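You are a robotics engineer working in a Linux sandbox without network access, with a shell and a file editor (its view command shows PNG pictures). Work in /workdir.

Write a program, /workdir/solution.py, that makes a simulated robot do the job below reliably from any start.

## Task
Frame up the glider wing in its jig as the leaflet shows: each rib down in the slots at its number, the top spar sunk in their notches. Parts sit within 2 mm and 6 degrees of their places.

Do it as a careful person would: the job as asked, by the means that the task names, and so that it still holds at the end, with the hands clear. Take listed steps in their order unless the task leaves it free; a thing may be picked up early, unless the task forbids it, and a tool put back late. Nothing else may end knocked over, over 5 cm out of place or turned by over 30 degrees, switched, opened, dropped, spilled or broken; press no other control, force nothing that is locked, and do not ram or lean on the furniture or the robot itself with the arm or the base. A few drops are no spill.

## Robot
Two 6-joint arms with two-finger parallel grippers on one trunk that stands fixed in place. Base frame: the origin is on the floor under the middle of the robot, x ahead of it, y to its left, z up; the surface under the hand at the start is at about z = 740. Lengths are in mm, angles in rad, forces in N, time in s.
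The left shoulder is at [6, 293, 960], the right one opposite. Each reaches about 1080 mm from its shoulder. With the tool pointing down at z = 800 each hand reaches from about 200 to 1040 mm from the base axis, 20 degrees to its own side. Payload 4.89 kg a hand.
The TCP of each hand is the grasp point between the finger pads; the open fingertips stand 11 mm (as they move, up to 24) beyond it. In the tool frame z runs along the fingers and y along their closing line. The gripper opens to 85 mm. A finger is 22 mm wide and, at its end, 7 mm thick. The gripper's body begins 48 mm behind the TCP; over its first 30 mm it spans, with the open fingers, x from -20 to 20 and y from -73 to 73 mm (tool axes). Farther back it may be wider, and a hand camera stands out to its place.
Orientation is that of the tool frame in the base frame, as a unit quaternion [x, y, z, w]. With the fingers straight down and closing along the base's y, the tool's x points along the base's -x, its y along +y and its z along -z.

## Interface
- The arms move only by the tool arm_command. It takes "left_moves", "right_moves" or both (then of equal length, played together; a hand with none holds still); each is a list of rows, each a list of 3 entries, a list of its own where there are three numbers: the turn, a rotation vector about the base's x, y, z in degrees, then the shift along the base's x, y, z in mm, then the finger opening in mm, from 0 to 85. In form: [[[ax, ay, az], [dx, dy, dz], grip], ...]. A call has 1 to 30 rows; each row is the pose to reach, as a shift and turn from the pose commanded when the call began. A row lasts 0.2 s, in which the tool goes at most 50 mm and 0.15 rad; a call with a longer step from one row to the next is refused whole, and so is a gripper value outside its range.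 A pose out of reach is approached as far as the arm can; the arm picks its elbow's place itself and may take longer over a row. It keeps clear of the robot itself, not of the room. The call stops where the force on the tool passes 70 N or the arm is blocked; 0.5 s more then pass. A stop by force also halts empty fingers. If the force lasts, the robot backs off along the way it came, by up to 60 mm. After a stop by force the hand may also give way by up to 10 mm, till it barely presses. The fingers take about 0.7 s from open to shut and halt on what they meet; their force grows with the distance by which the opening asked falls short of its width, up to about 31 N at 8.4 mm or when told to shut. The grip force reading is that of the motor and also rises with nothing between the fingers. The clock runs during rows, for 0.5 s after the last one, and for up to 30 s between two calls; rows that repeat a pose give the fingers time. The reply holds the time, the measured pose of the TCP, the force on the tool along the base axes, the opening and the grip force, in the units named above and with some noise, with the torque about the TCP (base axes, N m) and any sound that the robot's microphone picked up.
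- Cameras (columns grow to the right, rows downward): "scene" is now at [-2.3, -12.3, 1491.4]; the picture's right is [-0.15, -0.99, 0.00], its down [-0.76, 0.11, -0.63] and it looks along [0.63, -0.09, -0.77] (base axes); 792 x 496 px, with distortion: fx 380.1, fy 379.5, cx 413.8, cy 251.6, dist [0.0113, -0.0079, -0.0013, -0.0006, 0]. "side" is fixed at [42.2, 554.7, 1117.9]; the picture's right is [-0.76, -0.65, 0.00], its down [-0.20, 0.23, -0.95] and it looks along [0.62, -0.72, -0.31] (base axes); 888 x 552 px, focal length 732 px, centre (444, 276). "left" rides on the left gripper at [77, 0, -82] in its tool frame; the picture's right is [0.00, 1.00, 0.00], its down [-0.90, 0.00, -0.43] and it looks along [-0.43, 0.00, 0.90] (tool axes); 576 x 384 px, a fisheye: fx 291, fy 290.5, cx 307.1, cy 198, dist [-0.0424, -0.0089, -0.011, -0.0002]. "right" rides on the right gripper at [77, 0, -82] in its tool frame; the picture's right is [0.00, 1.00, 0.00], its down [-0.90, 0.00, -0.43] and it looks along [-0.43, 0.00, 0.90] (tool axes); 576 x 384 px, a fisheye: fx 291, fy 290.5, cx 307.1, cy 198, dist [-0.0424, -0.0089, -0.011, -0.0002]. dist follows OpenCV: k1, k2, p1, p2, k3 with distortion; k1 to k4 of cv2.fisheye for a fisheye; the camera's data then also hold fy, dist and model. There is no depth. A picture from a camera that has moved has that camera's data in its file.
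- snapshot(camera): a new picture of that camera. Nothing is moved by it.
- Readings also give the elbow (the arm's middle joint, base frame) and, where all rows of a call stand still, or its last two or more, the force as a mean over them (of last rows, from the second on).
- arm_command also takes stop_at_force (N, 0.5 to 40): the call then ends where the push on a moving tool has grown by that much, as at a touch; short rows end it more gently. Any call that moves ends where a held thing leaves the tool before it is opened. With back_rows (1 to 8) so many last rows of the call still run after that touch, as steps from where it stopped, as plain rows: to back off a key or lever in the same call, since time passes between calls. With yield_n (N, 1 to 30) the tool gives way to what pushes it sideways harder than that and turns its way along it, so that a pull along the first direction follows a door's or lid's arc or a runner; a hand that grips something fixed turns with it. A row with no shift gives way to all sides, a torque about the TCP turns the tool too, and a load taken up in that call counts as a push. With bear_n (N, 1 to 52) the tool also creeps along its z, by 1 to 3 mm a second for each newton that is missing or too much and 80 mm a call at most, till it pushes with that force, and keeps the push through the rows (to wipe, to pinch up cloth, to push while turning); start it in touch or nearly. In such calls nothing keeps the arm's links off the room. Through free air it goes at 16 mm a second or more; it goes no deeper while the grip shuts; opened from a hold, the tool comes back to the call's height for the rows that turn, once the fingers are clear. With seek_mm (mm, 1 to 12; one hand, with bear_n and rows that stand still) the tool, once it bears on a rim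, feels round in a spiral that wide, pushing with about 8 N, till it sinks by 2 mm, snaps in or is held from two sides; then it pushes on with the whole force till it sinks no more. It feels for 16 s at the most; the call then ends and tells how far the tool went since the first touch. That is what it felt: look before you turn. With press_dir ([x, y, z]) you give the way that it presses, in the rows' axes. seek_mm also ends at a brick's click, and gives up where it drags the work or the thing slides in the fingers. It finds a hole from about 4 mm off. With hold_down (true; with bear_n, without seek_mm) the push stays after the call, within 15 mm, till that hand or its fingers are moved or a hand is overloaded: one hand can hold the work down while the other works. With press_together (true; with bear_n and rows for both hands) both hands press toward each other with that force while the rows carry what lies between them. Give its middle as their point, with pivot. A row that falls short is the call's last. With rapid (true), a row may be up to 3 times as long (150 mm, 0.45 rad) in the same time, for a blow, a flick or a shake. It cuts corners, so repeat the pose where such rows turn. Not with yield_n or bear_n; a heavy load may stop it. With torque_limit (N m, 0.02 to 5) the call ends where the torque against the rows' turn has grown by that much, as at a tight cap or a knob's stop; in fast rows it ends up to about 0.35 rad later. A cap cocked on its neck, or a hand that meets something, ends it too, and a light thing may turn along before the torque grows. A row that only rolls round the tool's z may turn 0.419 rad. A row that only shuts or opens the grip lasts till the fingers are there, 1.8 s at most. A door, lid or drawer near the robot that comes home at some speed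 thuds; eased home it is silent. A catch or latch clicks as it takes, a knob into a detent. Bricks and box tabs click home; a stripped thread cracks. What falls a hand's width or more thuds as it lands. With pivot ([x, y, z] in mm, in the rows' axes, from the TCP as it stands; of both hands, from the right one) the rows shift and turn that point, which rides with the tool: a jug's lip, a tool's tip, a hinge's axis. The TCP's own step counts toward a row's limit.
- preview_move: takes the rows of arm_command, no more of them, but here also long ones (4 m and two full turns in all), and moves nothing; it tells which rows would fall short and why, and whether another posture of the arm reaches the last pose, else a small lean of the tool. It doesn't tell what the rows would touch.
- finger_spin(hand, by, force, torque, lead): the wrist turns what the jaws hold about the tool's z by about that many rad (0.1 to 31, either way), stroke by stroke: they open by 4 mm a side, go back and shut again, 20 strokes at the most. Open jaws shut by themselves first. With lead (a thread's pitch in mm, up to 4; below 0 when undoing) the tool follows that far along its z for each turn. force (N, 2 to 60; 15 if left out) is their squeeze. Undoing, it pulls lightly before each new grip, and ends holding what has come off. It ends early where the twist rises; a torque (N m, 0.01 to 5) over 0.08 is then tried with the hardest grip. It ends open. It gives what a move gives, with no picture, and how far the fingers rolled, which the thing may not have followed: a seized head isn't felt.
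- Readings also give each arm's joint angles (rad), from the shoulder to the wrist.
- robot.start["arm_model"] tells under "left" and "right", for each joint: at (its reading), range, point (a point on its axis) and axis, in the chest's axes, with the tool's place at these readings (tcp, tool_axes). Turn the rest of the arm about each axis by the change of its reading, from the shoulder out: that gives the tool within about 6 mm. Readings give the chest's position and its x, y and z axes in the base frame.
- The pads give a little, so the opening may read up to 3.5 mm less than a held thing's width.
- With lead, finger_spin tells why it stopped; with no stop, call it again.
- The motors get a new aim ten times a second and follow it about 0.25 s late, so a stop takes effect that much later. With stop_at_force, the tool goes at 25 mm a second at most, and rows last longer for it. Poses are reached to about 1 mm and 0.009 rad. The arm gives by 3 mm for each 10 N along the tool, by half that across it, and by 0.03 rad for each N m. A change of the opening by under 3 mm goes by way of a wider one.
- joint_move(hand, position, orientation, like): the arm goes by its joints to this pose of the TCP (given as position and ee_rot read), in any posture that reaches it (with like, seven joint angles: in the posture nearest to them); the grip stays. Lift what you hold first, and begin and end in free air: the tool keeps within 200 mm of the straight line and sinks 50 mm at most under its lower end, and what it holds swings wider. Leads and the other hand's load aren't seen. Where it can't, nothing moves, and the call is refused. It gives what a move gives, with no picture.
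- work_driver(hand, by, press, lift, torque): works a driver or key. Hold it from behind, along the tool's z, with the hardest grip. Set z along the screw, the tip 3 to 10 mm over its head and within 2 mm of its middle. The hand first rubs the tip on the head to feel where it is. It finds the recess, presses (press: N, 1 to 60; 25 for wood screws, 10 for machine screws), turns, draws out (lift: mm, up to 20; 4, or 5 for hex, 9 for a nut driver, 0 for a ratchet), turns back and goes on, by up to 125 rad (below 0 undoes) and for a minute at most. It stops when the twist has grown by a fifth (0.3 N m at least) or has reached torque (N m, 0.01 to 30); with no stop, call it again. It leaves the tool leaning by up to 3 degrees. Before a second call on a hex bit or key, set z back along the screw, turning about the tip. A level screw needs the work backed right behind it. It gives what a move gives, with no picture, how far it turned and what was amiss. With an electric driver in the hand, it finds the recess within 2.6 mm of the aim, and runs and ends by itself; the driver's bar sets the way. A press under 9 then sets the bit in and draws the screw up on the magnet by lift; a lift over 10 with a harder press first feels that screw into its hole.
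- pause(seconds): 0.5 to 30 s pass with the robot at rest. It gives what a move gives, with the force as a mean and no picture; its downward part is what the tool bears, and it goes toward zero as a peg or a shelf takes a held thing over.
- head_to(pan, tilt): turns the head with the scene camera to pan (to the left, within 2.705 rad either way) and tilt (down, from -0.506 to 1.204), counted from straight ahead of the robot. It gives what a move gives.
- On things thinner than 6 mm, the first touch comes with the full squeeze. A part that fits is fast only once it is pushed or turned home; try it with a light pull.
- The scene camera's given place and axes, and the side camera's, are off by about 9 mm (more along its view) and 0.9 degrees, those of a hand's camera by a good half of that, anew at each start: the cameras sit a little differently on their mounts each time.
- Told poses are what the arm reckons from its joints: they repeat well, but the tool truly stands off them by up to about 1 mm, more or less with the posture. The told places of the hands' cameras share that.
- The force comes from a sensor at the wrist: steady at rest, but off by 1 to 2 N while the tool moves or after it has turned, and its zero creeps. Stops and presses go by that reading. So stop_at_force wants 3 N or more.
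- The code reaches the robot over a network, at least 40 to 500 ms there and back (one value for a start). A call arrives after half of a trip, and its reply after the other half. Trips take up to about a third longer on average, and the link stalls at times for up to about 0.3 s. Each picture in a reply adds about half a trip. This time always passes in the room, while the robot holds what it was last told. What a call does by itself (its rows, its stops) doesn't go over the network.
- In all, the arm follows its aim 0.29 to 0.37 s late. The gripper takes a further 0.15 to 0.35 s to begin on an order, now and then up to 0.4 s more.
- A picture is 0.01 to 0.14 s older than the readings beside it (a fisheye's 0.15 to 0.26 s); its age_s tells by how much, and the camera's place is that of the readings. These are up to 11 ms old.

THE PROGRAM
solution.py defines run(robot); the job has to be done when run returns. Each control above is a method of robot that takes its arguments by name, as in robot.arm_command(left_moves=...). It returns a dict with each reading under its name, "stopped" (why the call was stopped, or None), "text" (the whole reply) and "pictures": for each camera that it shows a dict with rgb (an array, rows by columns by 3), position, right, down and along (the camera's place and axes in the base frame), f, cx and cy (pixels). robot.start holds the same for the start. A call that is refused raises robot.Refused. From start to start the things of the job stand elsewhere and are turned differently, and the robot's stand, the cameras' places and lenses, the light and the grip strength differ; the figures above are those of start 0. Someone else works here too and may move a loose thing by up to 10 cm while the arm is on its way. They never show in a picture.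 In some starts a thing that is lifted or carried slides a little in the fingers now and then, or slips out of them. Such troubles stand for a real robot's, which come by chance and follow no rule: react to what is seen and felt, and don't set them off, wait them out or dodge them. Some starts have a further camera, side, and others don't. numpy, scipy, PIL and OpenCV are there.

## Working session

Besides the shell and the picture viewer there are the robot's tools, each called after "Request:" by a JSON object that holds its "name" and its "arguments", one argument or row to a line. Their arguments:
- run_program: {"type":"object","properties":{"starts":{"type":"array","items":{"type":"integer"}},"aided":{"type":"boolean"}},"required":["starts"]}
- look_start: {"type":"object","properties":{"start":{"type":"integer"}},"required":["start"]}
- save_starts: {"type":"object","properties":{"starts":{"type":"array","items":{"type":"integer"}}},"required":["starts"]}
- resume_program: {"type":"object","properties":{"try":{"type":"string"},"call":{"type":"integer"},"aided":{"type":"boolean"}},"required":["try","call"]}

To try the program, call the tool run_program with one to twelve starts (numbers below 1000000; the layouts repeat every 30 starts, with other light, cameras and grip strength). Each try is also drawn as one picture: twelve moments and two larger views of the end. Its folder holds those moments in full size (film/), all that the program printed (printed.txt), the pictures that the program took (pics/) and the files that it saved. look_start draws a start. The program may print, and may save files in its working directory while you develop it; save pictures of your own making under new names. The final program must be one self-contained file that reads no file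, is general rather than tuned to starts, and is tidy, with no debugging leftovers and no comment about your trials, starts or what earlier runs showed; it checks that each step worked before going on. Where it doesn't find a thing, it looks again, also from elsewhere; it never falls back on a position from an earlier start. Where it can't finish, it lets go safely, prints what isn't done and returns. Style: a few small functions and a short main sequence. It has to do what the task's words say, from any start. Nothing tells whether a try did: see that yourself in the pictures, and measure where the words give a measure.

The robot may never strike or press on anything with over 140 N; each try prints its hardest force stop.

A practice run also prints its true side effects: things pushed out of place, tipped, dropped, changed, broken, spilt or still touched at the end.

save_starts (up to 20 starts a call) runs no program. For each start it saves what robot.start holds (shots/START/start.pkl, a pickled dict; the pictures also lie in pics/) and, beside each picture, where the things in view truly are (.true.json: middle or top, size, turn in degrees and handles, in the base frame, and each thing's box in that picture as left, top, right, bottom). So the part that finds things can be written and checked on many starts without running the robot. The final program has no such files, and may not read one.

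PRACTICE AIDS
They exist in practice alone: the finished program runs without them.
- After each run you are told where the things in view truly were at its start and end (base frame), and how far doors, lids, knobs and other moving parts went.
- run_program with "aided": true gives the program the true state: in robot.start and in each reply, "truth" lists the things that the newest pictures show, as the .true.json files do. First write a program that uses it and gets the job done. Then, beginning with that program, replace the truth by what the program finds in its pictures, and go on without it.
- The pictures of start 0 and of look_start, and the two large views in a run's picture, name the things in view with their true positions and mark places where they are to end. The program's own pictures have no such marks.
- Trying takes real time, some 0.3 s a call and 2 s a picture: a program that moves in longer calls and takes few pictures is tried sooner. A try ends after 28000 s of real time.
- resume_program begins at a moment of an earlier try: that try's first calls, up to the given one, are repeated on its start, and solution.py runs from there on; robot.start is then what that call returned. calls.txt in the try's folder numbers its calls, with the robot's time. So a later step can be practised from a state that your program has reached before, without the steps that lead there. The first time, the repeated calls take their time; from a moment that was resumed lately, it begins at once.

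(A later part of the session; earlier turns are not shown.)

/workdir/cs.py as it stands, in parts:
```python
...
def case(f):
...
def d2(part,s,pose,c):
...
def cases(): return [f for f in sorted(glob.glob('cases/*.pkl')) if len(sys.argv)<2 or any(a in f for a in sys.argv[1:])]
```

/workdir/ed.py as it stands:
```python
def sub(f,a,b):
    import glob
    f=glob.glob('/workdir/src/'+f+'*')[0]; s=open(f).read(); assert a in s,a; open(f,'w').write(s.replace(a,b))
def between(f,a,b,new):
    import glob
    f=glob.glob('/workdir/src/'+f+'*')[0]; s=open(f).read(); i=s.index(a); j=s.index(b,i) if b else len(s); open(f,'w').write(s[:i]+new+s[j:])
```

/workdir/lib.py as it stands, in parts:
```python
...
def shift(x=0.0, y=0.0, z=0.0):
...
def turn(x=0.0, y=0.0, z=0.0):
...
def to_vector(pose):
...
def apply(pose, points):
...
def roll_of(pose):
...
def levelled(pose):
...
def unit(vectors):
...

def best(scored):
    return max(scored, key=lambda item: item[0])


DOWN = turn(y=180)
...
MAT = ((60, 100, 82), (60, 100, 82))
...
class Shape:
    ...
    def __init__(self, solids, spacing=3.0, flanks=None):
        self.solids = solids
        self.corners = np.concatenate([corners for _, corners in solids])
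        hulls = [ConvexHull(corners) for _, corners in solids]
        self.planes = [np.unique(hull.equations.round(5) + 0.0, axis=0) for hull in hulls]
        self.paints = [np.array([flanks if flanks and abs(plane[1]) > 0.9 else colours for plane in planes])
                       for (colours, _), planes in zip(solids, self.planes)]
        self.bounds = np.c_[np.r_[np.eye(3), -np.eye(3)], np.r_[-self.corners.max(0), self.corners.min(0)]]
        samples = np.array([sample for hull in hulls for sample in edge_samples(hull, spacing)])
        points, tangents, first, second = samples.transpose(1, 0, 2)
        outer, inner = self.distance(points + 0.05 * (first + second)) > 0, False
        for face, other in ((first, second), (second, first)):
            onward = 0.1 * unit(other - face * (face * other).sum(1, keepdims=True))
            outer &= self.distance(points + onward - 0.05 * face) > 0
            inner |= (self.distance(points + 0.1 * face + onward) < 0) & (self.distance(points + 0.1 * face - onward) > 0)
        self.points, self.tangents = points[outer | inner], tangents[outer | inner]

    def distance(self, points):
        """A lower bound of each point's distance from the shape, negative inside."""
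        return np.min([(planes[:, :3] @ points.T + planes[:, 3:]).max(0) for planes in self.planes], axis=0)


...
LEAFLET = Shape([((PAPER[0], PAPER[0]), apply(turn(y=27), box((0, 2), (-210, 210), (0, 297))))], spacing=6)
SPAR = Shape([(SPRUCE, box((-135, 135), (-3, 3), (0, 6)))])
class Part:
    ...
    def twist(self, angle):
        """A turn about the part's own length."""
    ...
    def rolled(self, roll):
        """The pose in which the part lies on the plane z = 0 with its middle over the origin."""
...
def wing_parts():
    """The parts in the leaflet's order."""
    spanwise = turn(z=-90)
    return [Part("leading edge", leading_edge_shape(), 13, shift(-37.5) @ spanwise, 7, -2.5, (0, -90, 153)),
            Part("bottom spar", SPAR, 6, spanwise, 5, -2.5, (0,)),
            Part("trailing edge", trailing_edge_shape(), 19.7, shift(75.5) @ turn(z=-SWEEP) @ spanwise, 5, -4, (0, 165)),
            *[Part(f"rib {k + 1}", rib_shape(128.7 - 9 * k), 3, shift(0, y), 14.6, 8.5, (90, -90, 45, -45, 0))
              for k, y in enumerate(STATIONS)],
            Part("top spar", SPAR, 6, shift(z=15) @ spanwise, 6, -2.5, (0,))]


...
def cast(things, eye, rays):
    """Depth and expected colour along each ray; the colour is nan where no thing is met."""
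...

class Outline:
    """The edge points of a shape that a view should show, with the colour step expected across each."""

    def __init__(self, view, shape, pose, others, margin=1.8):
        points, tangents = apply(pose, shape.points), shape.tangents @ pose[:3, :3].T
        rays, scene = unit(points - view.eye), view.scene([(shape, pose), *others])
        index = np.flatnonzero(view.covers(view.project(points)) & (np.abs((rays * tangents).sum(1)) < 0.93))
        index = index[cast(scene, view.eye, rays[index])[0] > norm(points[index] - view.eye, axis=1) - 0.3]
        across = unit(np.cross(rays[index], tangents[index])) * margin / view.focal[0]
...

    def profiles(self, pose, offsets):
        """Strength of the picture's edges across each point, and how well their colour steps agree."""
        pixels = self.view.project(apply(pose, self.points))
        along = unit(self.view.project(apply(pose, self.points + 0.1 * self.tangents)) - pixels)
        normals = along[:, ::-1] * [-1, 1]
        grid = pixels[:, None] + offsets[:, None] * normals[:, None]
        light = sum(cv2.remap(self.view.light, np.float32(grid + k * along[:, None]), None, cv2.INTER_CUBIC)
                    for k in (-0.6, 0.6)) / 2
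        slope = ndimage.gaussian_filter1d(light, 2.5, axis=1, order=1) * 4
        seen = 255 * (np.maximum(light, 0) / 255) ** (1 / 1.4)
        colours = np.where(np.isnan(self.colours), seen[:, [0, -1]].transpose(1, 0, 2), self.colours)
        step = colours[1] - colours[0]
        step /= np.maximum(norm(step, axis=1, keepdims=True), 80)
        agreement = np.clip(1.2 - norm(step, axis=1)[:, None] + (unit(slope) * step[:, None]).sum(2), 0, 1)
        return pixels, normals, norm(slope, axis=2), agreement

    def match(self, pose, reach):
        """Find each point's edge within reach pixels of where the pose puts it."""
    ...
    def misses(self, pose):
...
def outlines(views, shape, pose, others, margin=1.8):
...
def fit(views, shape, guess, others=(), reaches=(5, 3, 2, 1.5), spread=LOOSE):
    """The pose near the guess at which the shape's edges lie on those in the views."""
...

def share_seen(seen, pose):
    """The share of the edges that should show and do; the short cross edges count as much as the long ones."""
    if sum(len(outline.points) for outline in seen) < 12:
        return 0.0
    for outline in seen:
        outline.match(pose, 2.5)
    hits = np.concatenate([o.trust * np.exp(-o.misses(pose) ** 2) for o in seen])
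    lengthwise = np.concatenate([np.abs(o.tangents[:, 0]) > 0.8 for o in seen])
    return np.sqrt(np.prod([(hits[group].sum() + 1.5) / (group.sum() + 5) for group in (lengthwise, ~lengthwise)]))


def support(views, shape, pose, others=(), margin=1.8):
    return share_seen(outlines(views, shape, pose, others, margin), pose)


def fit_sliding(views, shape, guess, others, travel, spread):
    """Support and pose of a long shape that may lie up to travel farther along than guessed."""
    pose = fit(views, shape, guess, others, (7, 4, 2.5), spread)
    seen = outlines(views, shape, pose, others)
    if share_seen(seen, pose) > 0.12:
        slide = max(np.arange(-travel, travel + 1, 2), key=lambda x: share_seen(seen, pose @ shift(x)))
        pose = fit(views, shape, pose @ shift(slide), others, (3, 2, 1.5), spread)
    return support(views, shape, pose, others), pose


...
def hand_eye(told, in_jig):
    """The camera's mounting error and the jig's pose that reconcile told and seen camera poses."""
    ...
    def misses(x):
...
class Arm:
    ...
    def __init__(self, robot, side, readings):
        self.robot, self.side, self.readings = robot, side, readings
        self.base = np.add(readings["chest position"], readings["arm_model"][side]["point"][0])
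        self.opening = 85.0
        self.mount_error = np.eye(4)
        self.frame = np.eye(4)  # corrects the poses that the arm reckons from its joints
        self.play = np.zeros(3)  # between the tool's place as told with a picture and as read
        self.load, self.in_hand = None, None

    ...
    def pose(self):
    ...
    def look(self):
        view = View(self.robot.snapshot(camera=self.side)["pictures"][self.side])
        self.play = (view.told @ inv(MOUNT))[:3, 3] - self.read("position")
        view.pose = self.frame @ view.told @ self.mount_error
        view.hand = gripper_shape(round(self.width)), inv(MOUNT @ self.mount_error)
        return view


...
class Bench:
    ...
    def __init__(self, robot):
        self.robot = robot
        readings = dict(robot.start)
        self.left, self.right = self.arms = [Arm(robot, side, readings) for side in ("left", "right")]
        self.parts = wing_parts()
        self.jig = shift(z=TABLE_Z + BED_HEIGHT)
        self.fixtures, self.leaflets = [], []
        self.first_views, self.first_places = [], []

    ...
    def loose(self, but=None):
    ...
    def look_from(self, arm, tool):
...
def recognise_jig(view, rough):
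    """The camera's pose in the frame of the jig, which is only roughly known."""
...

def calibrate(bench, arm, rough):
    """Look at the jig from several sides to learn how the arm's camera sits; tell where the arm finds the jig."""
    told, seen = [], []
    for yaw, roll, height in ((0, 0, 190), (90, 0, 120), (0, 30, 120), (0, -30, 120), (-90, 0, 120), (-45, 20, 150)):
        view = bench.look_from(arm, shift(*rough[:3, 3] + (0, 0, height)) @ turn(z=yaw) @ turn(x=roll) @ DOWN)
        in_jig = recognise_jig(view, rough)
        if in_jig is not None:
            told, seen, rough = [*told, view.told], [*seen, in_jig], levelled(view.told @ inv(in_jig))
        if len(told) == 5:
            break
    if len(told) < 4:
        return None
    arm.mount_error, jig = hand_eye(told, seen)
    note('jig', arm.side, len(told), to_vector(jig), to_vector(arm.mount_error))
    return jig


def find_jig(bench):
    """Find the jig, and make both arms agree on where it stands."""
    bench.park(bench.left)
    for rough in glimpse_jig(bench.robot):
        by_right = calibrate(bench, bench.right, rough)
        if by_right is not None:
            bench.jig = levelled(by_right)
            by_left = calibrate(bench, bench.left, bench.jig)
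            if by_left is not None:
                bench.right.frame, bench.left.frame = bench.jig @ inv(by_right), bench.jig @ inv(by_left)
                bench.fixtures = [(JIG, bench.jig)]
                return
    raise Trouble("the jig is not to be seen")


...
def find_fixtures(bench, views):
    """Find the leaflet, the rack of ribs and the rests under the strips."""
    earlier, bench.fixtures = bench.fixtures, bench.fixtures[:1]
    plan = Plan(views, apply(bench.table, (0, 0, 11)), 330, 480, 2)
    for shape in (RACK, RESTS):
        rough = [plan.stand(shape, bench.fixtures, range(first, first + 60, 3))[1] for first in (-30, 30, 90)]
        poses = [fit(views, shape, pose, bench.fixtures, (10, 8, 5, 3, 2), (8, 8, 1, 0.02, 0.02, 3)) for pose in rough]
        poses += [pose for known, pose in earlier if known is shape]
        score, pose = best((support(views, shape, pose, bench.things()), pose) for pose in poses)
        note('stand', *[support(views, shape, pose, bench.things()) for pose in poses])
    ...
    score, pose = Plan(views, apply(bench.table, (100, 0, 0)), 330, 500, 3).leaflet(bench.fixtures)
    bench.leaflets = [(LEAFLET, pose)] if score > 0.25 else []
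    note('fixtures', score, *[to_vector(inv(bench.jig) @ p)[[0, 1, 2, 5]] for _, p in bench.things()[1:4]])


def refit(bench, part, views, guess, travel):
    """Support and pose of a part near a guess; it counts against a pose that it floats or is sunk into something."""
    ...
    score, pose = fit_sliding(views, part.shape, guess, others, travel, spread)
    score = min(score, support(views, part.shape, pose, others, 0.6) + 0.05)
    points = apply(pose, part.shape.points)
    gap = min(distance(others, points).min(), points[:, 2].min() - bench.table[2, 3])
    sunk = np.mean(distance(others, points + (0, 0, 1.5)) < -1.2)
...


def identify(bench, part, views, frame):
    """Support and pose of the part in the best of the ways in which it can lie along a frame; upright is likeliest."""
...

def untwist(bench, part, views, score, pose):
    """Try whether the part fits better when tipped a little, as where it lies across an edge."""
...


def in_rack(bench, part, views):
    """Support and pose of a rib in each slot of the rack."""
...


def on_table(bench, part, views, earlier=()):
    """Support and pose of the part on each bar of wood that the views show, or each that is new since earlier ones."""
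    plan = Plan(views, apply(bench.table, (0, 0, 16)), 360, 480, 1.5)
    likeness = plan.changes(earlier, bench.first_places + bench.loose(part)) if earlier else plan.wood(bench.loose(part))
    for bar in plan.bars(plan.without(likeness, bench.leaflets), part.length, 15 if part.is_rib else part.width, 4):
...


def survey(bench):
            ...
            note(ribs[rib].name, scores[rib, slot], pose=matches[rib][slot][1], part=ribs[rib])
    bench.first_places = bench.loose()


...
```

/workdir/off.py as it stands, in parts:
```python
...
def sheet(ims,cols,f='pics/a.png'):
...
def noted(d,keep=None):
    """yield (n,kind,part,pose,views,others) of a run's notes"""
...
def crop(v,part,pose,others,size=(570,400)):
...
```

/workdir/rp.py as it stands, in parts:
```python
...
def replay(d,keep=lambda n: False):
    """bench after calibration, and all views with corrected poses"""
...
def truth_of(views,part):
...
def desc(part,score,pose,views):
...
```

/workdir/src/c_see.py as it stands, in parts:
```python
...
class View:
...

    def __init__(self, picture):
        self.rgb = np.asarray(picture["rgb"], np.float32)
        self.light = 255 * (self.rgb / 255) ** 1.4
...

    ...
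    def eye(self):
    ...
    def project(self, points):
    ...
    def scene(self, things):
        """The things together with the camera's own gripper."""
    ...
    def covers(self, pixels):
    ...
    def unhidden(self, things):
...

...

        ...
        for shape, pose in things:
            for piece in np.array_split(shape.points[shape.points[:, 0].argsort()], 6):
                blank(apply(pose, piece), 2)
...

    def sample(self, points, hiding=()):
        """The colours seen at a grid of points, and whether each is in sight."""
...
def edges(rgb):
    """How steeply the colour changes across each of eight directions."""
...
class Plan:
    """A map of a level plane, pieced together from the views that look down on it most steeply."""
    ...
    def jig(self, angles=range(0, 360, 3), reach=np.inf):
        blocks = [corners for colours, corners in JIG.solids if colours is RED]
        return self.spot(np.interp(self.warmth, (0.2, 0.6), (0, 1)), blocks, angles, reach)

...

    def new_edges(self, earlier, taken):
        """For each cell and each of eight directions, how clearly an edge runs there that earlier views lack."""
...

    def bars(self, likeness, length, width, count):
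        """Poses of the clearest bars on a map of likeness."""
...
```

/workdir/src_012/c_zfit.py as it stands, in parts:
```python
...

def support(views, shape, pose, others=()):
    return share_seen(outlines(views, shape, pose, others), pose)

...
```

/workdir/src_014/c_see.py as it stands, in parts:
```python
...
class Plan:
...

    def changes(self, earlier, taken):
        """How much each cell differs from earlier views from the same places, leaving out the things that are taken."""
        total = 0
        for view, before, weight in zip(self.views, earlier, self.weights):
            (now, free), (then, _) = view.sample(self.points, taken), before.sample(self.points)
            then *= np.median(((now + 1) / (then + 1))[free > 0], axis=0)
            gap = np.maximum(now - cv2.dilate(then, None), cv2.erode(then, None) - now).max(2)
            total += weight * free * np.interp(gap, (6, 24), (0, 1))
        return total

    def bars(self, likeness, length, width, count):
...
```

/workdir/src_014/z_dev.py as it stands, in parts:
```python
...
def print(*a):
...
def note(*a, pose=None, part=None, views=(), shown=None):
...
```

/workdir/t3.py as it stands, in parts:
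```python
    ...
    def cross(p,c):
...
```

View /workdir/pics/a.png

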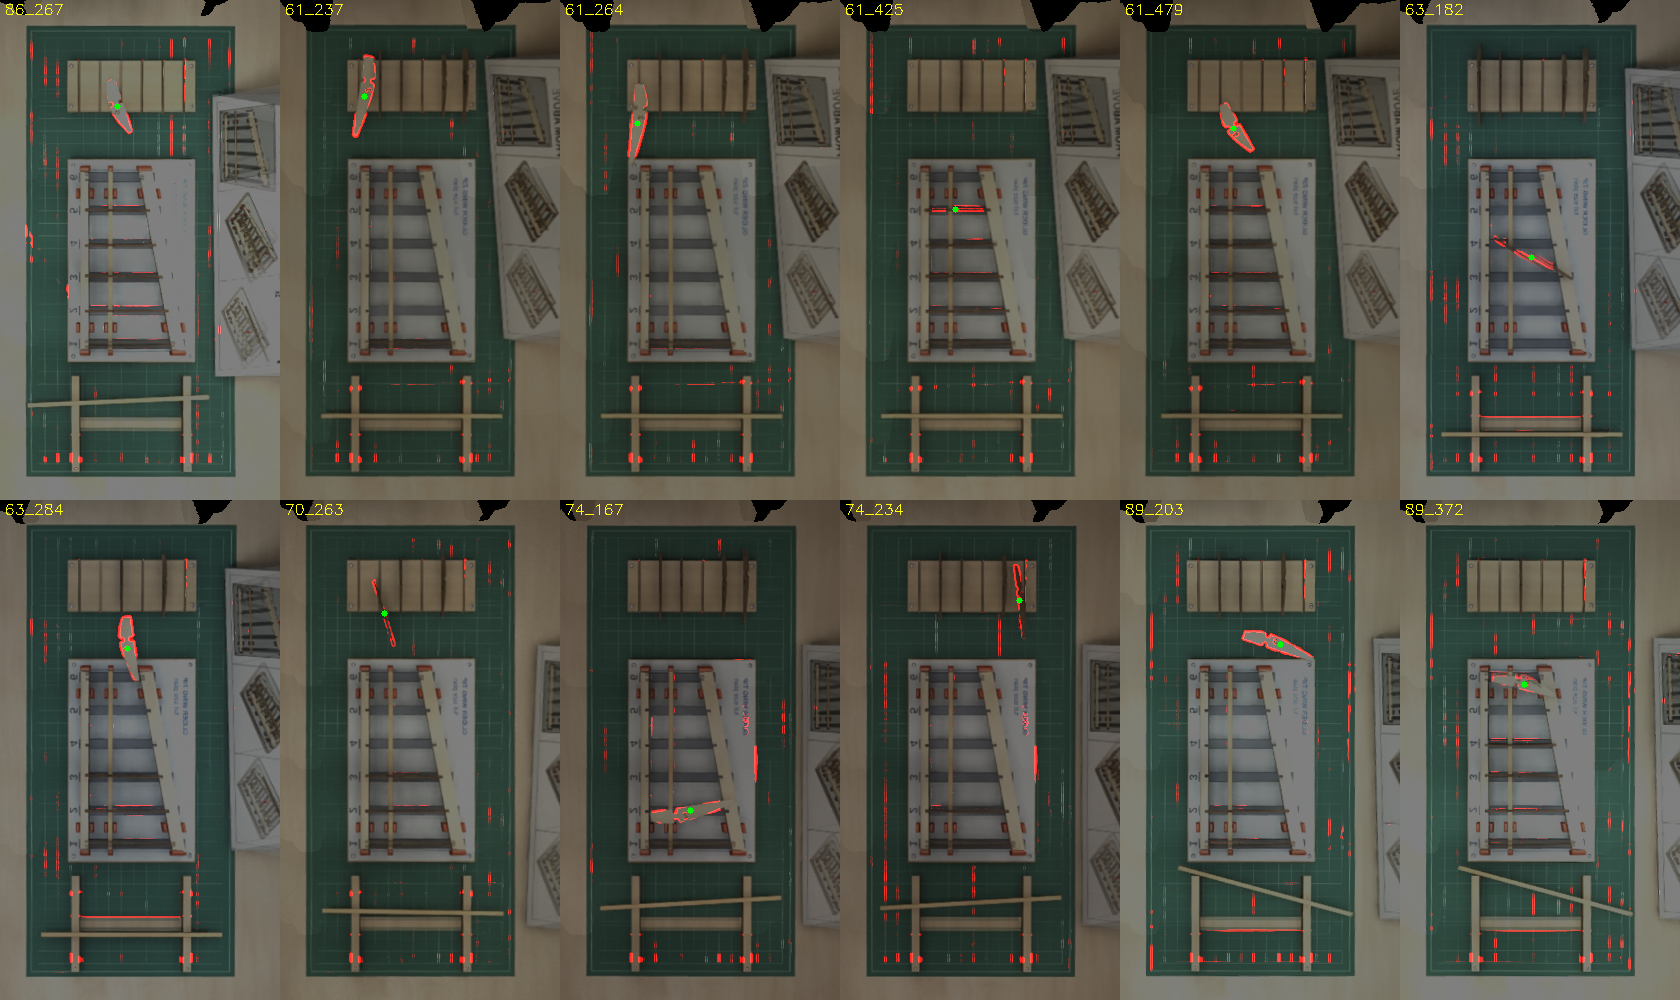

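```bash
cd /workdir && python3 - <<'E'
from ed import *
between('c_see','    def new_edges(','    def bars(','''    def changes(self, earlier, taken):
        """How many edges lie about each cell that earlier views from the same places lack, outside of the taken things."""
        total = 0
        for view, before, weight in zip(self.views, earlier, self.weights):
            (now, free), (then, _) = view.sample(self.points, taken), before.sample(self.points)
            gain = edges(now) - 1.3 * cv2.dilate(edges(then), None)
            total += weight * free * np.interp(gain, (0.02, 0.08), (0, 1)).mean(2)
        return np.minimum(6 * cv2.GaussianBlur(total, None, 5 / self.cell), 1)

''')
sub('c_see','''    def __init__(self, picture):
        self.rgb = np.asarray(picture["rgb"], np.float32)''','''    def __init__(self, picture, gains=1.0):
        self.rgb = np.float32(np.multiply(picture["rgb"], gains))''')
sub('c_see','np.interp(self.warmth, (0.2, 0.6), (0, 1))','np.interp(self.warmth - np.median(self.warmth), (0.15, 0.55), (0, 1))')
sub('d_arm','''        self.mount_error = np.eye(4)
''','''        self.mount_error, self.gains = np.eye(4), np.ones(3)  # of its camera
''')
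sub('d_arm','["pictures"][self.side])','["pictures"][self.side], self.gains)')
between('e_bench','def calibrate(','def find_jig(','''def calibrate(bench, arm, rough):
    """Look at the jig from several sides to learn how the arm's camera sits and what it takes for white.

    Tell where the arm finds the jig.
    """
    sightings = []
    for yaw, roll, height in ((0, 0, 190), (90, 0, 120), (0, 30, 120), (0, -30, 120), (-90, 0, 120), (-45, 20, 150)):
        view = bench.look_from(arm, shift(*rough[:3, 3] + (0, 0, height)) @ turn(z=yaw) @ turn(x=roll) @ DOWN)
        in_jig = recognise_jig(view, rough)
        if in_jig is not None:
            rough = levelled(view.told @ inv(in_jig))
            paper = np.percentile(Plan([view], apply(rough, (30, 0, -8)), 80, 140, 4).rgb, 65, axis=(0, 1))
            sightings.append((view.told, in_jig, paper))
        if len(sightings) == 5:
            break
    if len(sightings) < 4:
        return None
    told, seen, papers = zip(*sightings)
    white = np.median(papers, axis=0)
    arm.gains *= max(white.mean(), 180) / white
    arm.mount_error, jig = hand_eye(told, seen)
    note('jig', arm.side, len(told), to_vector(jig), to_vector(arm.mount_error), 100 * arm.gains)
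    return jig


''')
between('c_zfit','class Outline:','    def profiles(','''def steps_across(view, things, rays, across):
    """The colours met on a fan of four rays across each edge point, and the three steps between them."""
    probes = rays + np.array([-1, -0.25, 0.25, 1])[:, None, None] * across / view.focal[0]
    depth, colour = cast(view.scene(things), view.eye, probes.reshape(-1, 3))
    depth, colour = depth.reshape(4, -1), colour.reshape(4, -1, 3)
    steps = norm(np.diff(np.where(np.isnan(colour), MAT[0], colour), axis=0), axis=2)
    return colour, np.maximum(steps, 36.0 * (np.abs(np.diff(depth, axis=0)) > [[25], [4], [25]]))


class Outline:
    """The edge points of a shape that a view should show, with the colour step expected across each."""

    def __init__(self, view, shape, pose, others, margin=1.8):
        points, tangents = apply(pose, shape.points), shape.tangents @ pose[:3, :3].T
        rays, things = unit(points - view.eye), [(shape, pose), *others]
        index = np.flatnonzero(view.covers(view.project(points)) & (np.abs((rays * tangents).sum(1)) < 0.93))
        index = index[cast(view.scene(things), view.eye, rays[index])[0] > norm(points[index] - view.eye, axis=1) - 0.3]
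        across = unit(np.cross(rays, tangents))
        colour, steps = steps_across(view, things, rays[index], margin * across[index])
        clean = (steps[1] > 35) & (np.maximum(steps[0], steps[2]) < 0.45 * steps[1])
        self.view, self.colours, index = view, colour[1:3, clean], index[clean]
        self.points, self.tangents, self.fan = shape.points[index], shape.tangents[index], (rays[index], 2 * across[index])
        self.worth = np.ones(len(index))

    def discount(self, others):
        """Let points count for less where the other things would show an edge anyway."""
        self.worth[steps_across(self.view, others, *self.fan)[1].max(0) > 35] = 0.35

''')
between('c_zfit','def share_seen(','def support(','''def share_seen(seen, pose):
    """The share of the edges that should show and do; the short cross edges count as much as the long ones."""
    if sum(len(outline.points) for outline in seen) < 12:
        return 0.0
    for outline in seen:
        outline.match(pose, 2.5)
    worth = np.concatenate([o.worth for o in seen])
    hits = np.concatenate([o.trust * np.exp(-o.misses(pose) ** 2) for o in seen]) * worth ** 2
    lengthwise = np.concatenate([np.abs(o.tangents[:, 0]) > 0.8 for o in seen])
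    return np.sqrt(np.prod([(hits[group].sum() + 1.5) / (worth[group].sum() + 5) for group in (lengthwise, ~lengthwise)]))


''')
sub('c_zfit','''def fit_sliding(''','''def own_support(views, shape, pose, others):
    """The share of the shape's edges that show and that the other things do not account for."""
    seen = outlines(views, shape, pose, others, 0.6)
    for outline in seen:
        outline.discount(others)
    return share_seen(seen, pose)


def fit_sliding(''')
sub('e_bench','support(views, part.shape, pose, others, 0.6) + 0.05','own_support(views, part.shape, pose, others) + 0.1')
sub('c_zfit','''def support(views, shape, pose, others=(), margin=1.8):
    return share_seen(outlines(views, shape, pose, others, margin), pose)''','''def support(views, shape, pose, others=()):
    return share_seen(outlines(views, shape, pose, others), pose)''')
sub('e_bench','bench.first_places + bench.loose(part)','bench.loose(part)')
sub('e_bench','''    bench.leaflets = [(LEAFLET, pose)] if''','''    pose = fit(views, LEAFLET, pose, bench.fixtures, (5, 3, 2), (3, 5, 0.1, 0.02, 0.2, 1))
    bench.leaflets = [(LEAFLET, pose)] if''')
sub('e_bench','self.first_views, self.first_places = [], []','self.first_views = []')
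sub('e_bench','''    bench.first_places = bench.loose()
''','')
E
cat > t22.py <<'E'
from cs import *
for f in cases():
    b,part,views,c=case(f); t=time.time()
    b.leaflets=[(LEAFLET,fit(views, LEAFLET, p, b.fixtures, (5, 3, 2), (3, 5, 0.1, 0.02, 0.2, 1))) for _,p in b.leaflets]
    A=list(on_table(b,part,views,b.first_views)); B=list(on_table(b,part,views))
    print(f[10:-4],part.name,'t',c['truth']['tilt'],'|',*[d2(part,*x,c) for x in A],'|',*[d2(part,*x,c) for x in B],round(time.time()-t),flush=True)
E
export OMP_NUM_THREADS=1; python3 t22.py _86 _61 _63 > o0 & python3 t22.py _64 _66_ _70 _74 _89 > o1; wait; cat o0 o1
```

```text
86_267 rib 6 t 90 | T0.47(r-86) f0.21@604,-18 n0.26@625,-289 f0.25@540,176 | f0.27@540,176 f0.29@710,184 f0.28@536,-344 f0.30@710,-351 16
61_103 bottom spar t 33 | n0.50@654,-153 f0.30@647,-68 f0.35@661,-248 f0.31@561,-209 | n0.50@654,-153 f-0.06@588,-149 f0.24@700,7 f0.41@695,93 9
61_237 rib 2 t 90 | T0.84(r93) n0.32@603,-352 n0.36@616,-378 f0.33@592,104 | T0.84(r93) f0.23@643,-281 f0.34@706,1 f0.25@763,124 21
61_264 rib 2 t 90 | T0.77(r92) n0.21@593,-312 f0.29@581,-263 n0.29@585,-344 | f0.27@650,-288 f0.36@706,2 f0.31@661,-1 f0.29@762,111 24
61_373 rib 4 t 0 | f0.31@591,136 f0.35@764,129 f0.35@594,148 f0.38@753,-415 | f0.35@762,-231 f0.38@707,2 f0.31@653,-280 f0.44@801,-382 19
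61_425 rib 5 t 8 | T0.75(r1) n0.34@671,-216 f0.40@592,128 n0.34@642,-220 | f0.38@763,-241 f0.21@648,-281 f0.39@595,131 f0.12@694,-6 20
61_479 rib 6 t 95 | T0.87(r-92) n0.18@668,-310 n0.39@659,-346 f0.36@591,132 | f0.36@763,135 f0.37@594,142 f0.50@585,-425 f0.29@762,-228 18
63_103 bottom spar t 90 | T0.83(r0) f0.39@563,72 f0.45@672,-59 f0.34@605,141 | T0.83(r0) f0.07@580,-447 f0.36@538,-94 f0.47@852,394 9
63_182 rib 1 t 1 | T0.78(r-1) f0.41@543,142 f0.54@711,161 f0.36@633,145 | f0.34@706,153 f0.49@543,157 f0.55@780,-297 f0.32@633,156 24
63_284 rib 4 t 90 | T0.85(r-92) f0.29@616,-323 n0.33@632,-292 n0.25@617,-274 | f0.50@719,-166 f0.59@781,-313 f0.35@545,137 T0.85(r-92) 22
63_366 rib 5 t 0 | T0.58(r-0) f0.35@621,145 f0.33@645,145 n0.30@642,-174 | f0.42@710,-158 f0.29@707,117 f0.23@544,131 f0.24@593,155 21
64_66 leading edge t 110 | n0.30@567,-90 f0.26@551,9 f0.27@558,13 f0.17@563,-212 | f0.30@796,-247 f0.17@810,-142 f0.20@713,-84 f0.34@790,-83 27
66_66 leading edge t 131 | T0.50(r152) n0.28@554,-40 n0.24@543,-50 f0.17@518,-9 | f0.21@579,-451 n0.15@542,-87 f0.13@709,99 f0.24@710,-82 29
70_232 rib 3 t 0 | T0.55(r1) f0.24@658,-71 n0.28@575,-68 f0.23@665,-60 | f0.58@827,-186 f0.17@572,-231 f0.24@650,51 f0.32@711,-190 25
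70_263 rib 4 t 0 | T0.75(r0) f0.47@714,164 f0.36@541,183 f0.38@600,-252 | f0.38@709,-184 f0.27@640,51 f0.28@586,-232 f0.72@825,-186 22
70_94 bottom spar t 1 | T0.57(r0) f0.24@592,7 f0.33@588,-185 f0.29@602,-210 | T0.58(r-0) f0.51@820,-127 f0.43@811,17 f0.03@538,-84 9
74_167 rib 2 t 90 | n0.38@625,-17 f0.38@711,-121 n0.29@610,-9 n0.35@595,-18 | f0.26@654,54 f0.29@602,-228 f0.40@706,169 f0.30@630,154 24
74_234 rib 3 t 0 | T0.84(r0) f0.27@711,-125 n0.30@691,-368 f0.28@710,-118 | f0.51@707,169 f0.24@587,-229 f0.40@799,-185 f0.36@712,-155 21
89_203 rib 3 t 105 | T0.85(r103) n0.33@663,-255 f0.30@722,-252 n0.34@644,-289 | f0.62@823,-201 f0.39@534,136 T0.85(r103) f0.41@706,179 22
89_302 rib 4 t 0 | T0.38(r-17) n0.27@621,-119 n0.29@572,-114 f0.23@656,-125 | f0.51@708,176 f0.23@542,114 f0.68@823,-200 f0.35@649,159 22
89_372 rib 5 t 90 | n0.35@594,-219 T0.65(r87) f0.29@597,-119 n0.31@621,-211 | f0.72@712,157 f0.35@708,-178 f0.20@543,148 f0.35@549,175 22
89_492 top spar t 90 | T0.82(r-0) f0.16@573,21 f0.55@743,-26 f-0.06@787,-210 | f0.43@820,-138 f0.39@819,14 f0.13@601,-440 f-0.04@791,-220 10
```

```bash
cd /workdir && cat > t23.py <<'E'
from cs import *
ims=[]
for f in cases():
    b,part,views,c=case(f); t=time.time()
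    b.leaflets=[(LEAFLET,fit(views, LEAFLET, p, b.fixtures, (5, 3, 2), (3, 5, 0.1, 0.02, 0.2, 1))) for _,p in b.leaflets]
    s,p=best(on_table(b,part,views, b.first_views if '74_167' in f else ())); near=sorted(views,key=lambda v:norm(v.eye-p[:3,3]))[:3]
    seen=outlines(near,part.shape,p,b.things(part),0.6)
    for o in seen: o.discount(b.things(part))
    print(f,d2(part,s,p,c),to_vector(p),len(part.shape.points),[(len(o.points),o.worth.sum(),(np.abs(o.tangents[:,0])<.8).sum()) for o in seen])
    ims+=[crop(v,part,p,b.things(part),(430,340)) for v in near]
sheet(ims,3)
E
OMP_NUM_THREADS=1 python3 t23.py 89_372 70_263 74_167
```

```text
cases/014_70_263.pkl f0.72@825,-186 [ 830.07 -169.64  750.82   35.62  -26.29  -82.35] 270 [(67, np.float64(67.0), np.int64(10)), (67, np.float64(67.0), np.int64(8)), (20, np.float64(20.0), np.int64(16))]
cases/014_74_167.pkl f0.38@711,-121 [ 708.38 -145.19  754.58   -7.41   -2.4    81.79] 306 [(105, np.float64(89.39999999999998), np.int64(12)), (49, np.float64(39.9), np.int64(10)), (124, np.float64(107.09999999999997), np.int64(34))]
cases/014_89_372.pkl f0.72@712,157 [716.35 167.54 754.7   18.41 -17.31 -88.66] 254 [(44, np.float64(31.650000000000006), np.int64(6)), (147, np.float64(117.1), np.int64(8)), (175, np.float64(143.14999999999998), np.int64(39))]
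```

View /workdir/pics/a.png

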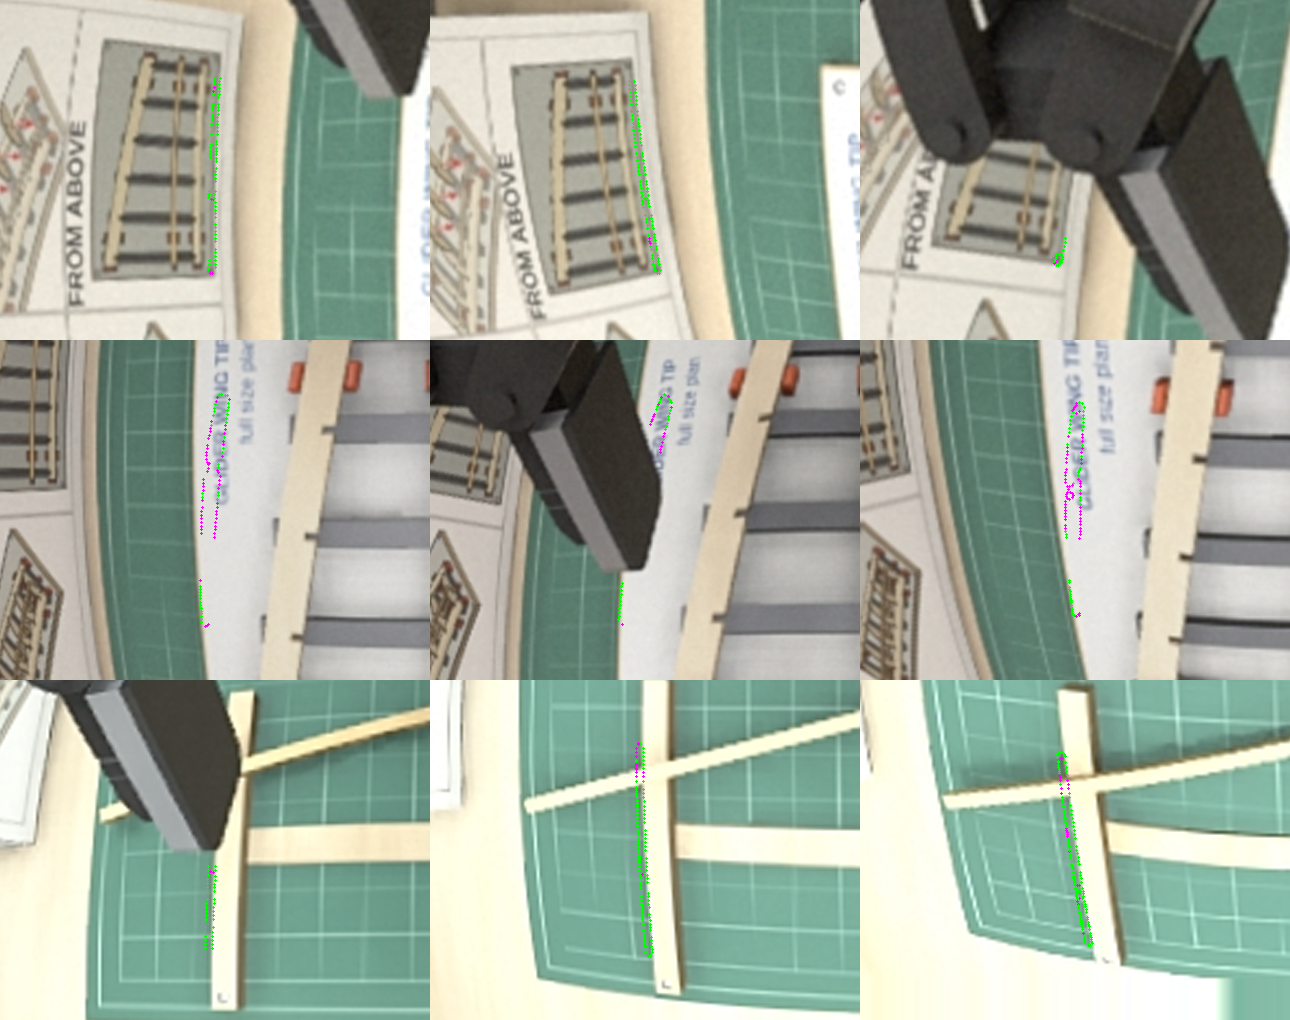

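```bash
cd /workdir && python3 - <<'E'
from ed import *
between('a_geom','def best(','DOWN =','''def best(scored, enough=np.inf):
    """The (score, thing) with the highest score, or the first whose score is enough."""
    top = -np.inf, None
    for item in scored:
        top = item if item[0] > top[0] else top
        if top[0] > enough:
            break
    return top


''')
between('e_bench','def untwist(','def in_rack(','''def polish(bench, part, views, score, pose):
    """Tip and nudge the part's pose for as long as that makes it fit clearly better."""
    nudges = [part.twist(angle) for angle in (-24, -12, 12, 24)] + [shift(0, *yz) for yz in product((-3, 3), (-3, 3))]
    while True:
        rival, place = best(refit(bench, part, views, pose @ nudge, 4) for nudge in nudges)
        if rival < score + 0.05:
            return score, pose @ part.twist(-90 * round(roll_of(pose) / 90) if part.shape is SPAR else 0)
        score, pose = rival, place


''')
sub('e_bench','untwist(','polish(')
sub('b_model','(0, -90, 153)','(0, -90, 153, 110, 50, -45, -140)')
sub('b_model','6, spanwise, 5, -2.5, (0,)','6, spanwise, 5, -2.5, (0, 45)')
sub('b_model','spanwise, 6, -2.5, (0,)','spanwise, 6, -2.5, (0, 45)')
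E
cat > t12.py <<'E'
from rp import *
# re-run the close-look identification on noted confirms
for arg in sys.argv[1:]:
    d,ns=arg.split(':'); ns=list(map(int,ns.split(',')))
    b,V,log=replay(d); del V,log
    for n,kind,part,pose,views,others in noted('runs/'+d.replace('_','_start'),lambda n:n in ns):
        if kind!='confirm': continue
        b.fixtures=others; t=time.time()
        frame = pose @ inv(part.rolled(roll_of(pose)))
        s,p=best([refit(b, part, views, pose, 30), identify(b, part, views, frame)]); s2,p2=polish(b,part,views,s,p)
        T=truth_of(views,part); tt=min(T,key=lambda t:norm(t['centre']-apply(p2,part.middle)))['tilt'] if T else ''
        print(d,n,part.name[:5],f'{s:.2f} r{roll_of(p):.0f}','->',desc(part,s2,p2,views),'t',tt,[round(float(f([v],part.shape,p2,others)),2) for f in (support,own_support) for v in views],round(time.time()-t),flush=True)
E
export OMP_NUM_THREADS=1; grep -h confirm runs/014_start{61,63,89}/notes.txt | awk '$5+0<0.6 && $4+0<0.6 || 1' | cut -c1-110 | grep -v 'r-\?0 err\[-\?[01]\.' ; python3 t12.py 014_64:45,71,75,79,117,135,143,191 014_66:70,87,126,145,149,164,195 > o0 & python3 t12.py 014_70:268,272,276,298,302,340,358,362 014_74:171,239,247,273  > o1; wait; cat o0 o1
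```

```text
108 confirm bottom spar 0.65 @[654.1 -152.8 765.7] h94 r25 err[1.1 0.2 1.7] y-86 t33
146 confirm trailing edge 0.80 @[676.2 155.9 757.0] h-0 r1 err[0.2 -0.1 1.0] y10 t0
242 confirm rib 2 0.82 @[607.3 -385.6 753.1] h98 r90 err[1.3 -0.6 2.1] y-109 t90
269 confirm rib 2 0.79 @[597.1 -344.2 754.3] h95 r89 err[1.1 -0.2 1.3] y95 t90
283 confirm rib 2 0.78 @[540.9 -55.3 743.0] h89 r90 err[0.9 -0.3 2.0] y-171 t90
483 confirm rib 6 0.75 @[650.8 -336.8 748.4] h59 r-94 err[0.8 0.2 1.4] y90 t95
509 confirm rib 6 0.05 @[539.7 -71.0 784.5] h88 r18 err[-2.3 -2.0 33.5] y-1 t0
527 confirm rib 6 0.23 @[615.0 -171.8 790.1] h-90 r-2 err[73.0 -102.8 39.1] y-1 t0
531 confirm rib 6 0.31 @[618.6 -88.7 798.1] h-93 r-21 err[76.6 -19.7 47.1] y-1 t0
186 confirm rib 1 0.83 @[624.8 -92.0 778.3] h31 r-1 err[-0.2 1.0 1.3] y-59 t1
289 confirm rib 4 0.77 @[619.6 -255.5 755.1] h84 r-90 err[-0.4 0.5 2.1] y-96 t90
303 confirm rib 4 0.77 @[491.1 -9.9 743.2] h92 r-90 err[-0.9 1.1 2.2] y93 t90
101 confirm trailing edge 0.81 @[625.1 205.8 757.4] h0 r1 err[-0.9 -0.2 1.4] y10 t0
207 confirm rib 3 0.78 @[667.7 -264.3 748.7] h18 r105 err[-1.3 -0.3 1.7] y89 t105
220 confirm rib 3 0.78 @[670.2 -268.1 743.7] h17 r90 err[-1.8 -0.1 2.7] y111 t90
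234 confirm rib 3 0.83 @[489.3 -8.3 743.2] h90 r90 err[-0.7 -0.3 2.2] y-173 t90
307 confirm rib 4 0.31 @[548.1 167.1 765.3] h-88 r-11 err[-60.9 282.1 -5.7] y-90 t0
311 confirm rib 4 0.49 @[825.2 -200.9 759.6] h-92 r8 err[216.2 -85.9 -11.4] y-90 t0
315 confirm rib 4 0.49 @[671.9 -349.8 754.6] h91 r-0 err[62.9 -234.8 -16.4] y-90 t0
319 confirm rib 4 0.51 @[825.5 -192.2 758.1] h-93 r9 err[216.5 -77.2 -12.9] y-90 t0
337 confirm rib 4 0.47 @[823.7 -200.3 758.9] h-91 r-3 err[214.7 -85.3 -12.1] y-90 t0
341 confirm rib 4 0.58 @[672.3 -350.1 755.4] h91 r-0 err[63.3 -235.1 -15.6] y-90 t0
345 confirm rib 4 0.79 @[607.8 -115.0 772.4] h0 r-1 err[-1.2 -0.0 1.4] y-90 t0
377 confirm rib 5 0.42 @[711.4 174.8 770.0] h-91 r14 err[96.4 378.8 2.0] y0 t90
381 confirm rib 5 0.32 @[547.4 169.7 768.0] h-91 r-9 err[-67.6 373.7 -0.0] y0 t90
385 confirm rib 5 0.67 @[613.4 -204.2 770.6] h15 r92 err[-1.6 -0.2 2.6] y0 t90
398 confirm rib 5 0.70 @[612.9 -201.3 770.7] h14 r91 err[-1.1 -0.3 2.7] y0 t90
014_70 268 rib 4 0.52 r-11 -> false 0.52 @[827.8 -183.2 757.1] h93 r-11 t 0 [0.47, 0.51, 0.43, 0.5] 2
014_70 272 rib 4 0.25 r-2 -> TRUE  0.25 @[674.1 -348.3 755.0] h90 r-2 e[0.1 3.7 0.0] t 0 [0.48, 0.36, 0.19, 0.16] 2
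014_70 276 rib 4 0.29 r-5 -> false 0.29 @[566.0 -52.8 794.3] h-95 r-5 t 0 [0.27, 0.47, 0.1, 0.3] 3
014_70 298 rib 4 0.28 r3 -> TRUE  0.28 @[674.1 -348.2 755.0] h90 r3 e[0.1 3.8 0.0] t 0 [0.52, 0.35, 0.2, 0.19] 2
014_70 302 rib 4 0.40 r-12 -> false 0.40 @[712.2 -184.7 763.4] h-89 r-12 t 0 [0.34, 0.46, 0.27, 0.47] 3
014_70 340 rib 4 0.41 r-16 -> false 0.41 @[711.9 -184.5 763.8] h-88 r-16 t 0 [0.4, 0.47, 0.31, 0.48] 3
014_70 358 rib 4 0.29 r-0 -> TRUE  0.29 @[674.0 -348.1 755.4] h90 r-0 e[0.0 3.9 0.4] t 0 [0.53, 0.5, 0.19, 0.22] 2
014_70 362 rib 4 0.51 r-11 -> false 0.51 @[827.9 -181.5 756.3] h94 r-11 t 0 [0.53, 0.46, 0.48, 0.45] 2
014_74 171 rib 2 0.74 r-90 -> TRUE  0.74 @[624.8 -10.3 768.9] h-9 r-90 e[-0.2 1.7 0.9] t 90 [0.75, 0.82, 0.56, 0.69] 4
014_74 239 rib 3 0.28 r-1 -> false 0.28 @[578.2 -367.3 753.2] h-91 r-1 e[0.2 -15.3 -1.8] t 0 [0.47, 0.55, 0.26, 0.4] 2
014_74 247 rib 3 0.25 r-2 -> false 0.25 @[691.1 -368.5 761.9] h82 r-2 e[17.1 -16.5 6.9] t 0 [0.16, 0.34, 0.14, 0.33] 2
014_74 273 rib 3 0.59 r-10 -> false 0.59 @[806.0 -185.2 756.0] h91 r-10 t 0 [0.57, 0.55, 0.51, 0.5] 2Traceback (most recent call last):
  File "/workdir/t12.py", line 1, in <module>
    from rp import *
  File "/workdir/rp.py", line 1, in <module>
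    from off import *
  File "/workdir/off.py", line 5, in <module>
    np.set_printoptions(suppress=True,precision=2,linewidth=170)
    ^^
NameError: name 'np' is not defined
```

```bash
cd /workdir && python3 - <<'E'
from ed import *
sub('b_model','''tangents[outer | inner]

''','''tangents[outer | inner]

    def slices(self, count):
        return np.array_split(self.points[self.points[:, 0].argsort()], count)

''')
sub('c_see','np.array_split(shape.points[shape.points[:, 0].argsort()], 6)','shape.slices(6)')
sub('c_zfit','def fit_sliding(','''def wooden(views, shape, pose):
    """The share of the shape's middle line that has the warm colour of wood, or is too bright to tell."""
    line = apply(pose, [[piece.mean(0) for piece in shape.slices(16)]])
    rgb, seen = map(np.concatenate, zip(*(view.sample(line) for view in views)))
    return np.average((rgb[..., 0] > 1.17 * rgb[..., 2]) | (rgb[..., 1] > 230), weights=seen + 1e-6)


def fit_sliding(''')
sub('e_bench','''    points = apply(pose, part.shape.points)
    gap =''','''    score *= np.interp(wooden(views, part.shape, pose), (0.2, 0.8), (0.4, 1))
    points = apply(pose, part.shape.points)
    gap =''')
E
sed -i 's/for v in views\],round/for v in views],round(wooden(views,part.shape,p2),2),round/' t12.py
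export OMP_NUM_THREADS=1; python3 -c "import off"; python3 t12.py 014_64:45,71,75,79,117,135,143,191 014_66:70,87,126,145,149,164,195 > o0 & python3 t12.py 014_70:268,302,362 014_74:171,273 014_89:207,311,319,337,345,377,385,398 014_61:108,242,509 014_63:186 013_86:272 > o1; wait; cat o0 o1
```

```text
014_64 45 leadi 0.77 r0 -> TRUE  0.77 @[626.8 108.6 761.0] h-0 r0 e[0.8 -0.4 2.0] t 0 [0.71, 0.86, 0.68, 0.64] 1.0 7
014_64 71 leadi 0.73 r110 -> TRUE  0.73 @[555.8 -90.2 766.5] h-90 r110 e[0.8 -0.2 1.5] t 110 [0.84, 0.68, 0.71, 0.63] 1.0 8
014_64 75 leadi 0.75 r110 -> TRUE  0.75 @[555.9 -90.4 766.5] h-90 r110 e[0.9 -0.4 1.5] t 110 [0.87, 0.69, 0.75, 0.62] 1.0 8
014_64 79 leadi 0.24 r-90 -> false 0.24 @[788.7 42.6 750.3] h90 r-90 t 110 [0.16, 0.43, 0.21, 0.29] 0.64 7
014_64 117 leadi 0.63 r109 -> TRUE  0.74 @[553.9 -90.1 767.3] h-90 r98 e[-0.1 -0.1 1.3] t 102 [0.79, 0.69, 0.68, 0.6] 1.0 10
014_64 135 leadi 0.62 r109 -> TRUE  0.72 @[554.0 -90.1 767.2] h-90 r98 e[-0.0 -0.1 1.2] t 102 [0.8, 0.66, 0.69, 0.58] 1.0 10
014_64 143 leadi 0.22 r0 -> false 0.34 @[551.3 59.9 768.4] h-89 r-12 t 102 [0.36, 0.38, 0.29, 0.27] 0.84 12
014_64 191 leadi 0.16 r110 -> TRUE  0.68 @[555.4 -90.2 767.1] h-90 r109 e[1.4 -0.2 1.1] t 104 [0.82, 0.55, 0.71, 0.5] 1.0 11
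014_66 70 leadi 0.51 r50 -> false 0.51 @[551.7 -41.2 765.4] h129 r50 e[1.7 1.8 4.4] t 131 [0.51, 0.57, 0.43, 0.53] 1.0 7
014_66 87 leadi 0.11 r-90 -> false 0.11 @[534.2 -87.7 769.4] h-89 r-90 t 131 [0.21, 0.33, 0.16, 0.3] 0.09 7
014_66 126 leadi 0.53 r-0 -> false 0.53 @[490.1 -16.1 748.3] h-89 r-0 e[-2.9 0.9 4.3] t 137 [0.66, 0.47, 0.44, 0.46] 1.0 6
014_66 145 leadi 0.52 r0 -> TRUE  0.52 @[494.7 -16.2 747.6] h91 r0 e[1.7 0.8 3.6] t 137 [0.41, 0.69, 0.41, 0.52] 1.0 7
014_66 149 leadi 0.29 r110 -> false 0.35 @[490.5 83.8 744.6] h-89 r122 t 137 [0.44, 0.34, 0.33, 0.32] 0.7 8
014_66 164 leadi 0.85 r152 -> TRUE  0.85 @[496.3 -16.1 745.0] h92 r152 e[0.3 0.9 1.0] t 153 [0.86, 0.82, 0.82, 0.78] 1.0 7
014_66 195 leadi 0.55 r0 -> TRUE  0.55 @[491.7 -22.5 748.3] h-90 r0 e[-2.3 0.5 4.3] t 137 [0.72, 0.46, 0.63, 0.46] 1.0 7
014_70 268 rib 4 0.37 r-11 -> false 0.37 @[827.8 -183.2 757.1] h93 r-11 t 0 [0.47, 0.51, 0.43, 0.5] 0.5 2
014_70 302 rib 4 0.27 r-12 -> false 0.27 @[712.2 -184.7 763.4] h-89 r-12 t 0 [0.34, 0.46, 0.27, 0.47] 0.47 3
014_70 362 rib 4 0.34 r-11 -> false 0.34 @[827.9 -181.5 756.3] h94 r-11 t 0 [0.53, 0.46, 0.48, 0.45] 0.47 2
014_74 171 rib 2 0.74 r-90 -> TRUE  0.74 @[624.8 -10.3 768.9] h-9 r-90 e[-0.2 1.7 0.9] t 90 [0.75, 0.82, 0.56, 0.69] 1.0 4
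014_74 273 rib 3 0.43 r-10 -> false 0.43 @[806.0 -185.2 756.0] h91 r-10 t 0 [0.57, 0.55, 0.51, 0.5] 0.53 2
014_89 207 rib 3 0.78 r105 -> TRUE  0.78 @[667.7 -264.3 748.7] h18 r105 e[-1.3 -0.3 1.7] t 105 [0.74, 0.79, 0.72, 0.74] 0.94 3
014_89 311 rib 4 0.36 r9 -> false 0.36 @[825.5 -191.7 757.0] h-92 r9 t 0 [0.52, 0.53, 0.52, 0.42] 0.47 2
014_89 319 rib 4 0.34 r-11 -> false 0.34 @[825.7 -192.0 757.3] h90 r-11 t 0 [0.49, 0.52, 0.51, 0.41] 0.44 2
014_89 337 rib 4 0.31 r8 -> false 0.31 @[825.3 -192.0 758.0] h-92 r8 t 0 [0.44, 0.47, 0.44, 0.38] 0.47 2
014_89 345 rib 4 0.77 r-1 -> TRUE  0.77 @[607.8 -115.0 772.4] h0 r-1 e[-1.2 -0.0 1.4] t 0 [0.71, 0.78, 0.56, 0.7] 0.97 3
014_89 377 rib 5 0.26 r90 -> false 0.26 @[711.6 180.7 757.3] h-91 r90 t 0 [0.59, 0.15, 0.38, 0.1] 0.62 2
014_89 385 rib 5 0.66 r92 -> TRUE  0.66 @[613.4 -204.2 770.6] h15 r92 e[-1.6 -0.2 2.6] t 90 [0.75, 0.61, 0.54, 0.55] 1.0 3
014_89 398 rib 5 0.71 r91 -> TRUE  0.71 @[612.9 -201.3 770.7] h14 r91 e[-1.1 -0.3 2.7] t 90 [0.81, 0.65, 0.63, 0.55] 0.97 3
014_61 108 botto 0.70 r25 -> TRUE  0.70 @[654.1 -152.8 765.7] h94 r25 e[1.1 0.2 1.7] t 33 [0.69, 0.57, 0.61, 0.56] 1.0 2
014_61 242 rib 2 0.84 r89 -> TRUE  0.84 @[607.3 -385.6 753.1] h98 r89 e[1.3 -0.6 2.1] t 90 [0.82, 0.8, 0.74, 0.7] 1.0 3
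014_61 509 rib 6 -0.11 r18 -> false -0.11 @[539.8 -71.0 784.7] h88 r18 e[-2.2 -2.0 33.7] t 0 [0.27, 0.38, 0.25, 0.34] 0.0 2
014_63 186 rib 1 0.83 r-1 -> TRUE  0.83 @[624.8 -92.0 778.3] h31 r-1 e[-0.2 1.0 1.3] t 1 [0.82, 0.77, 0.8, 0.71] 1.0 4
013_86 272 rib 6 0.83 r-90 -> TRUE  0.83 @[603.2 -320.5 752.0] h72 r-90 e[-0.8 -0.5 1.0] t 90 [0.8, 0.82, 0.7, 0.73] 1.0 2
```

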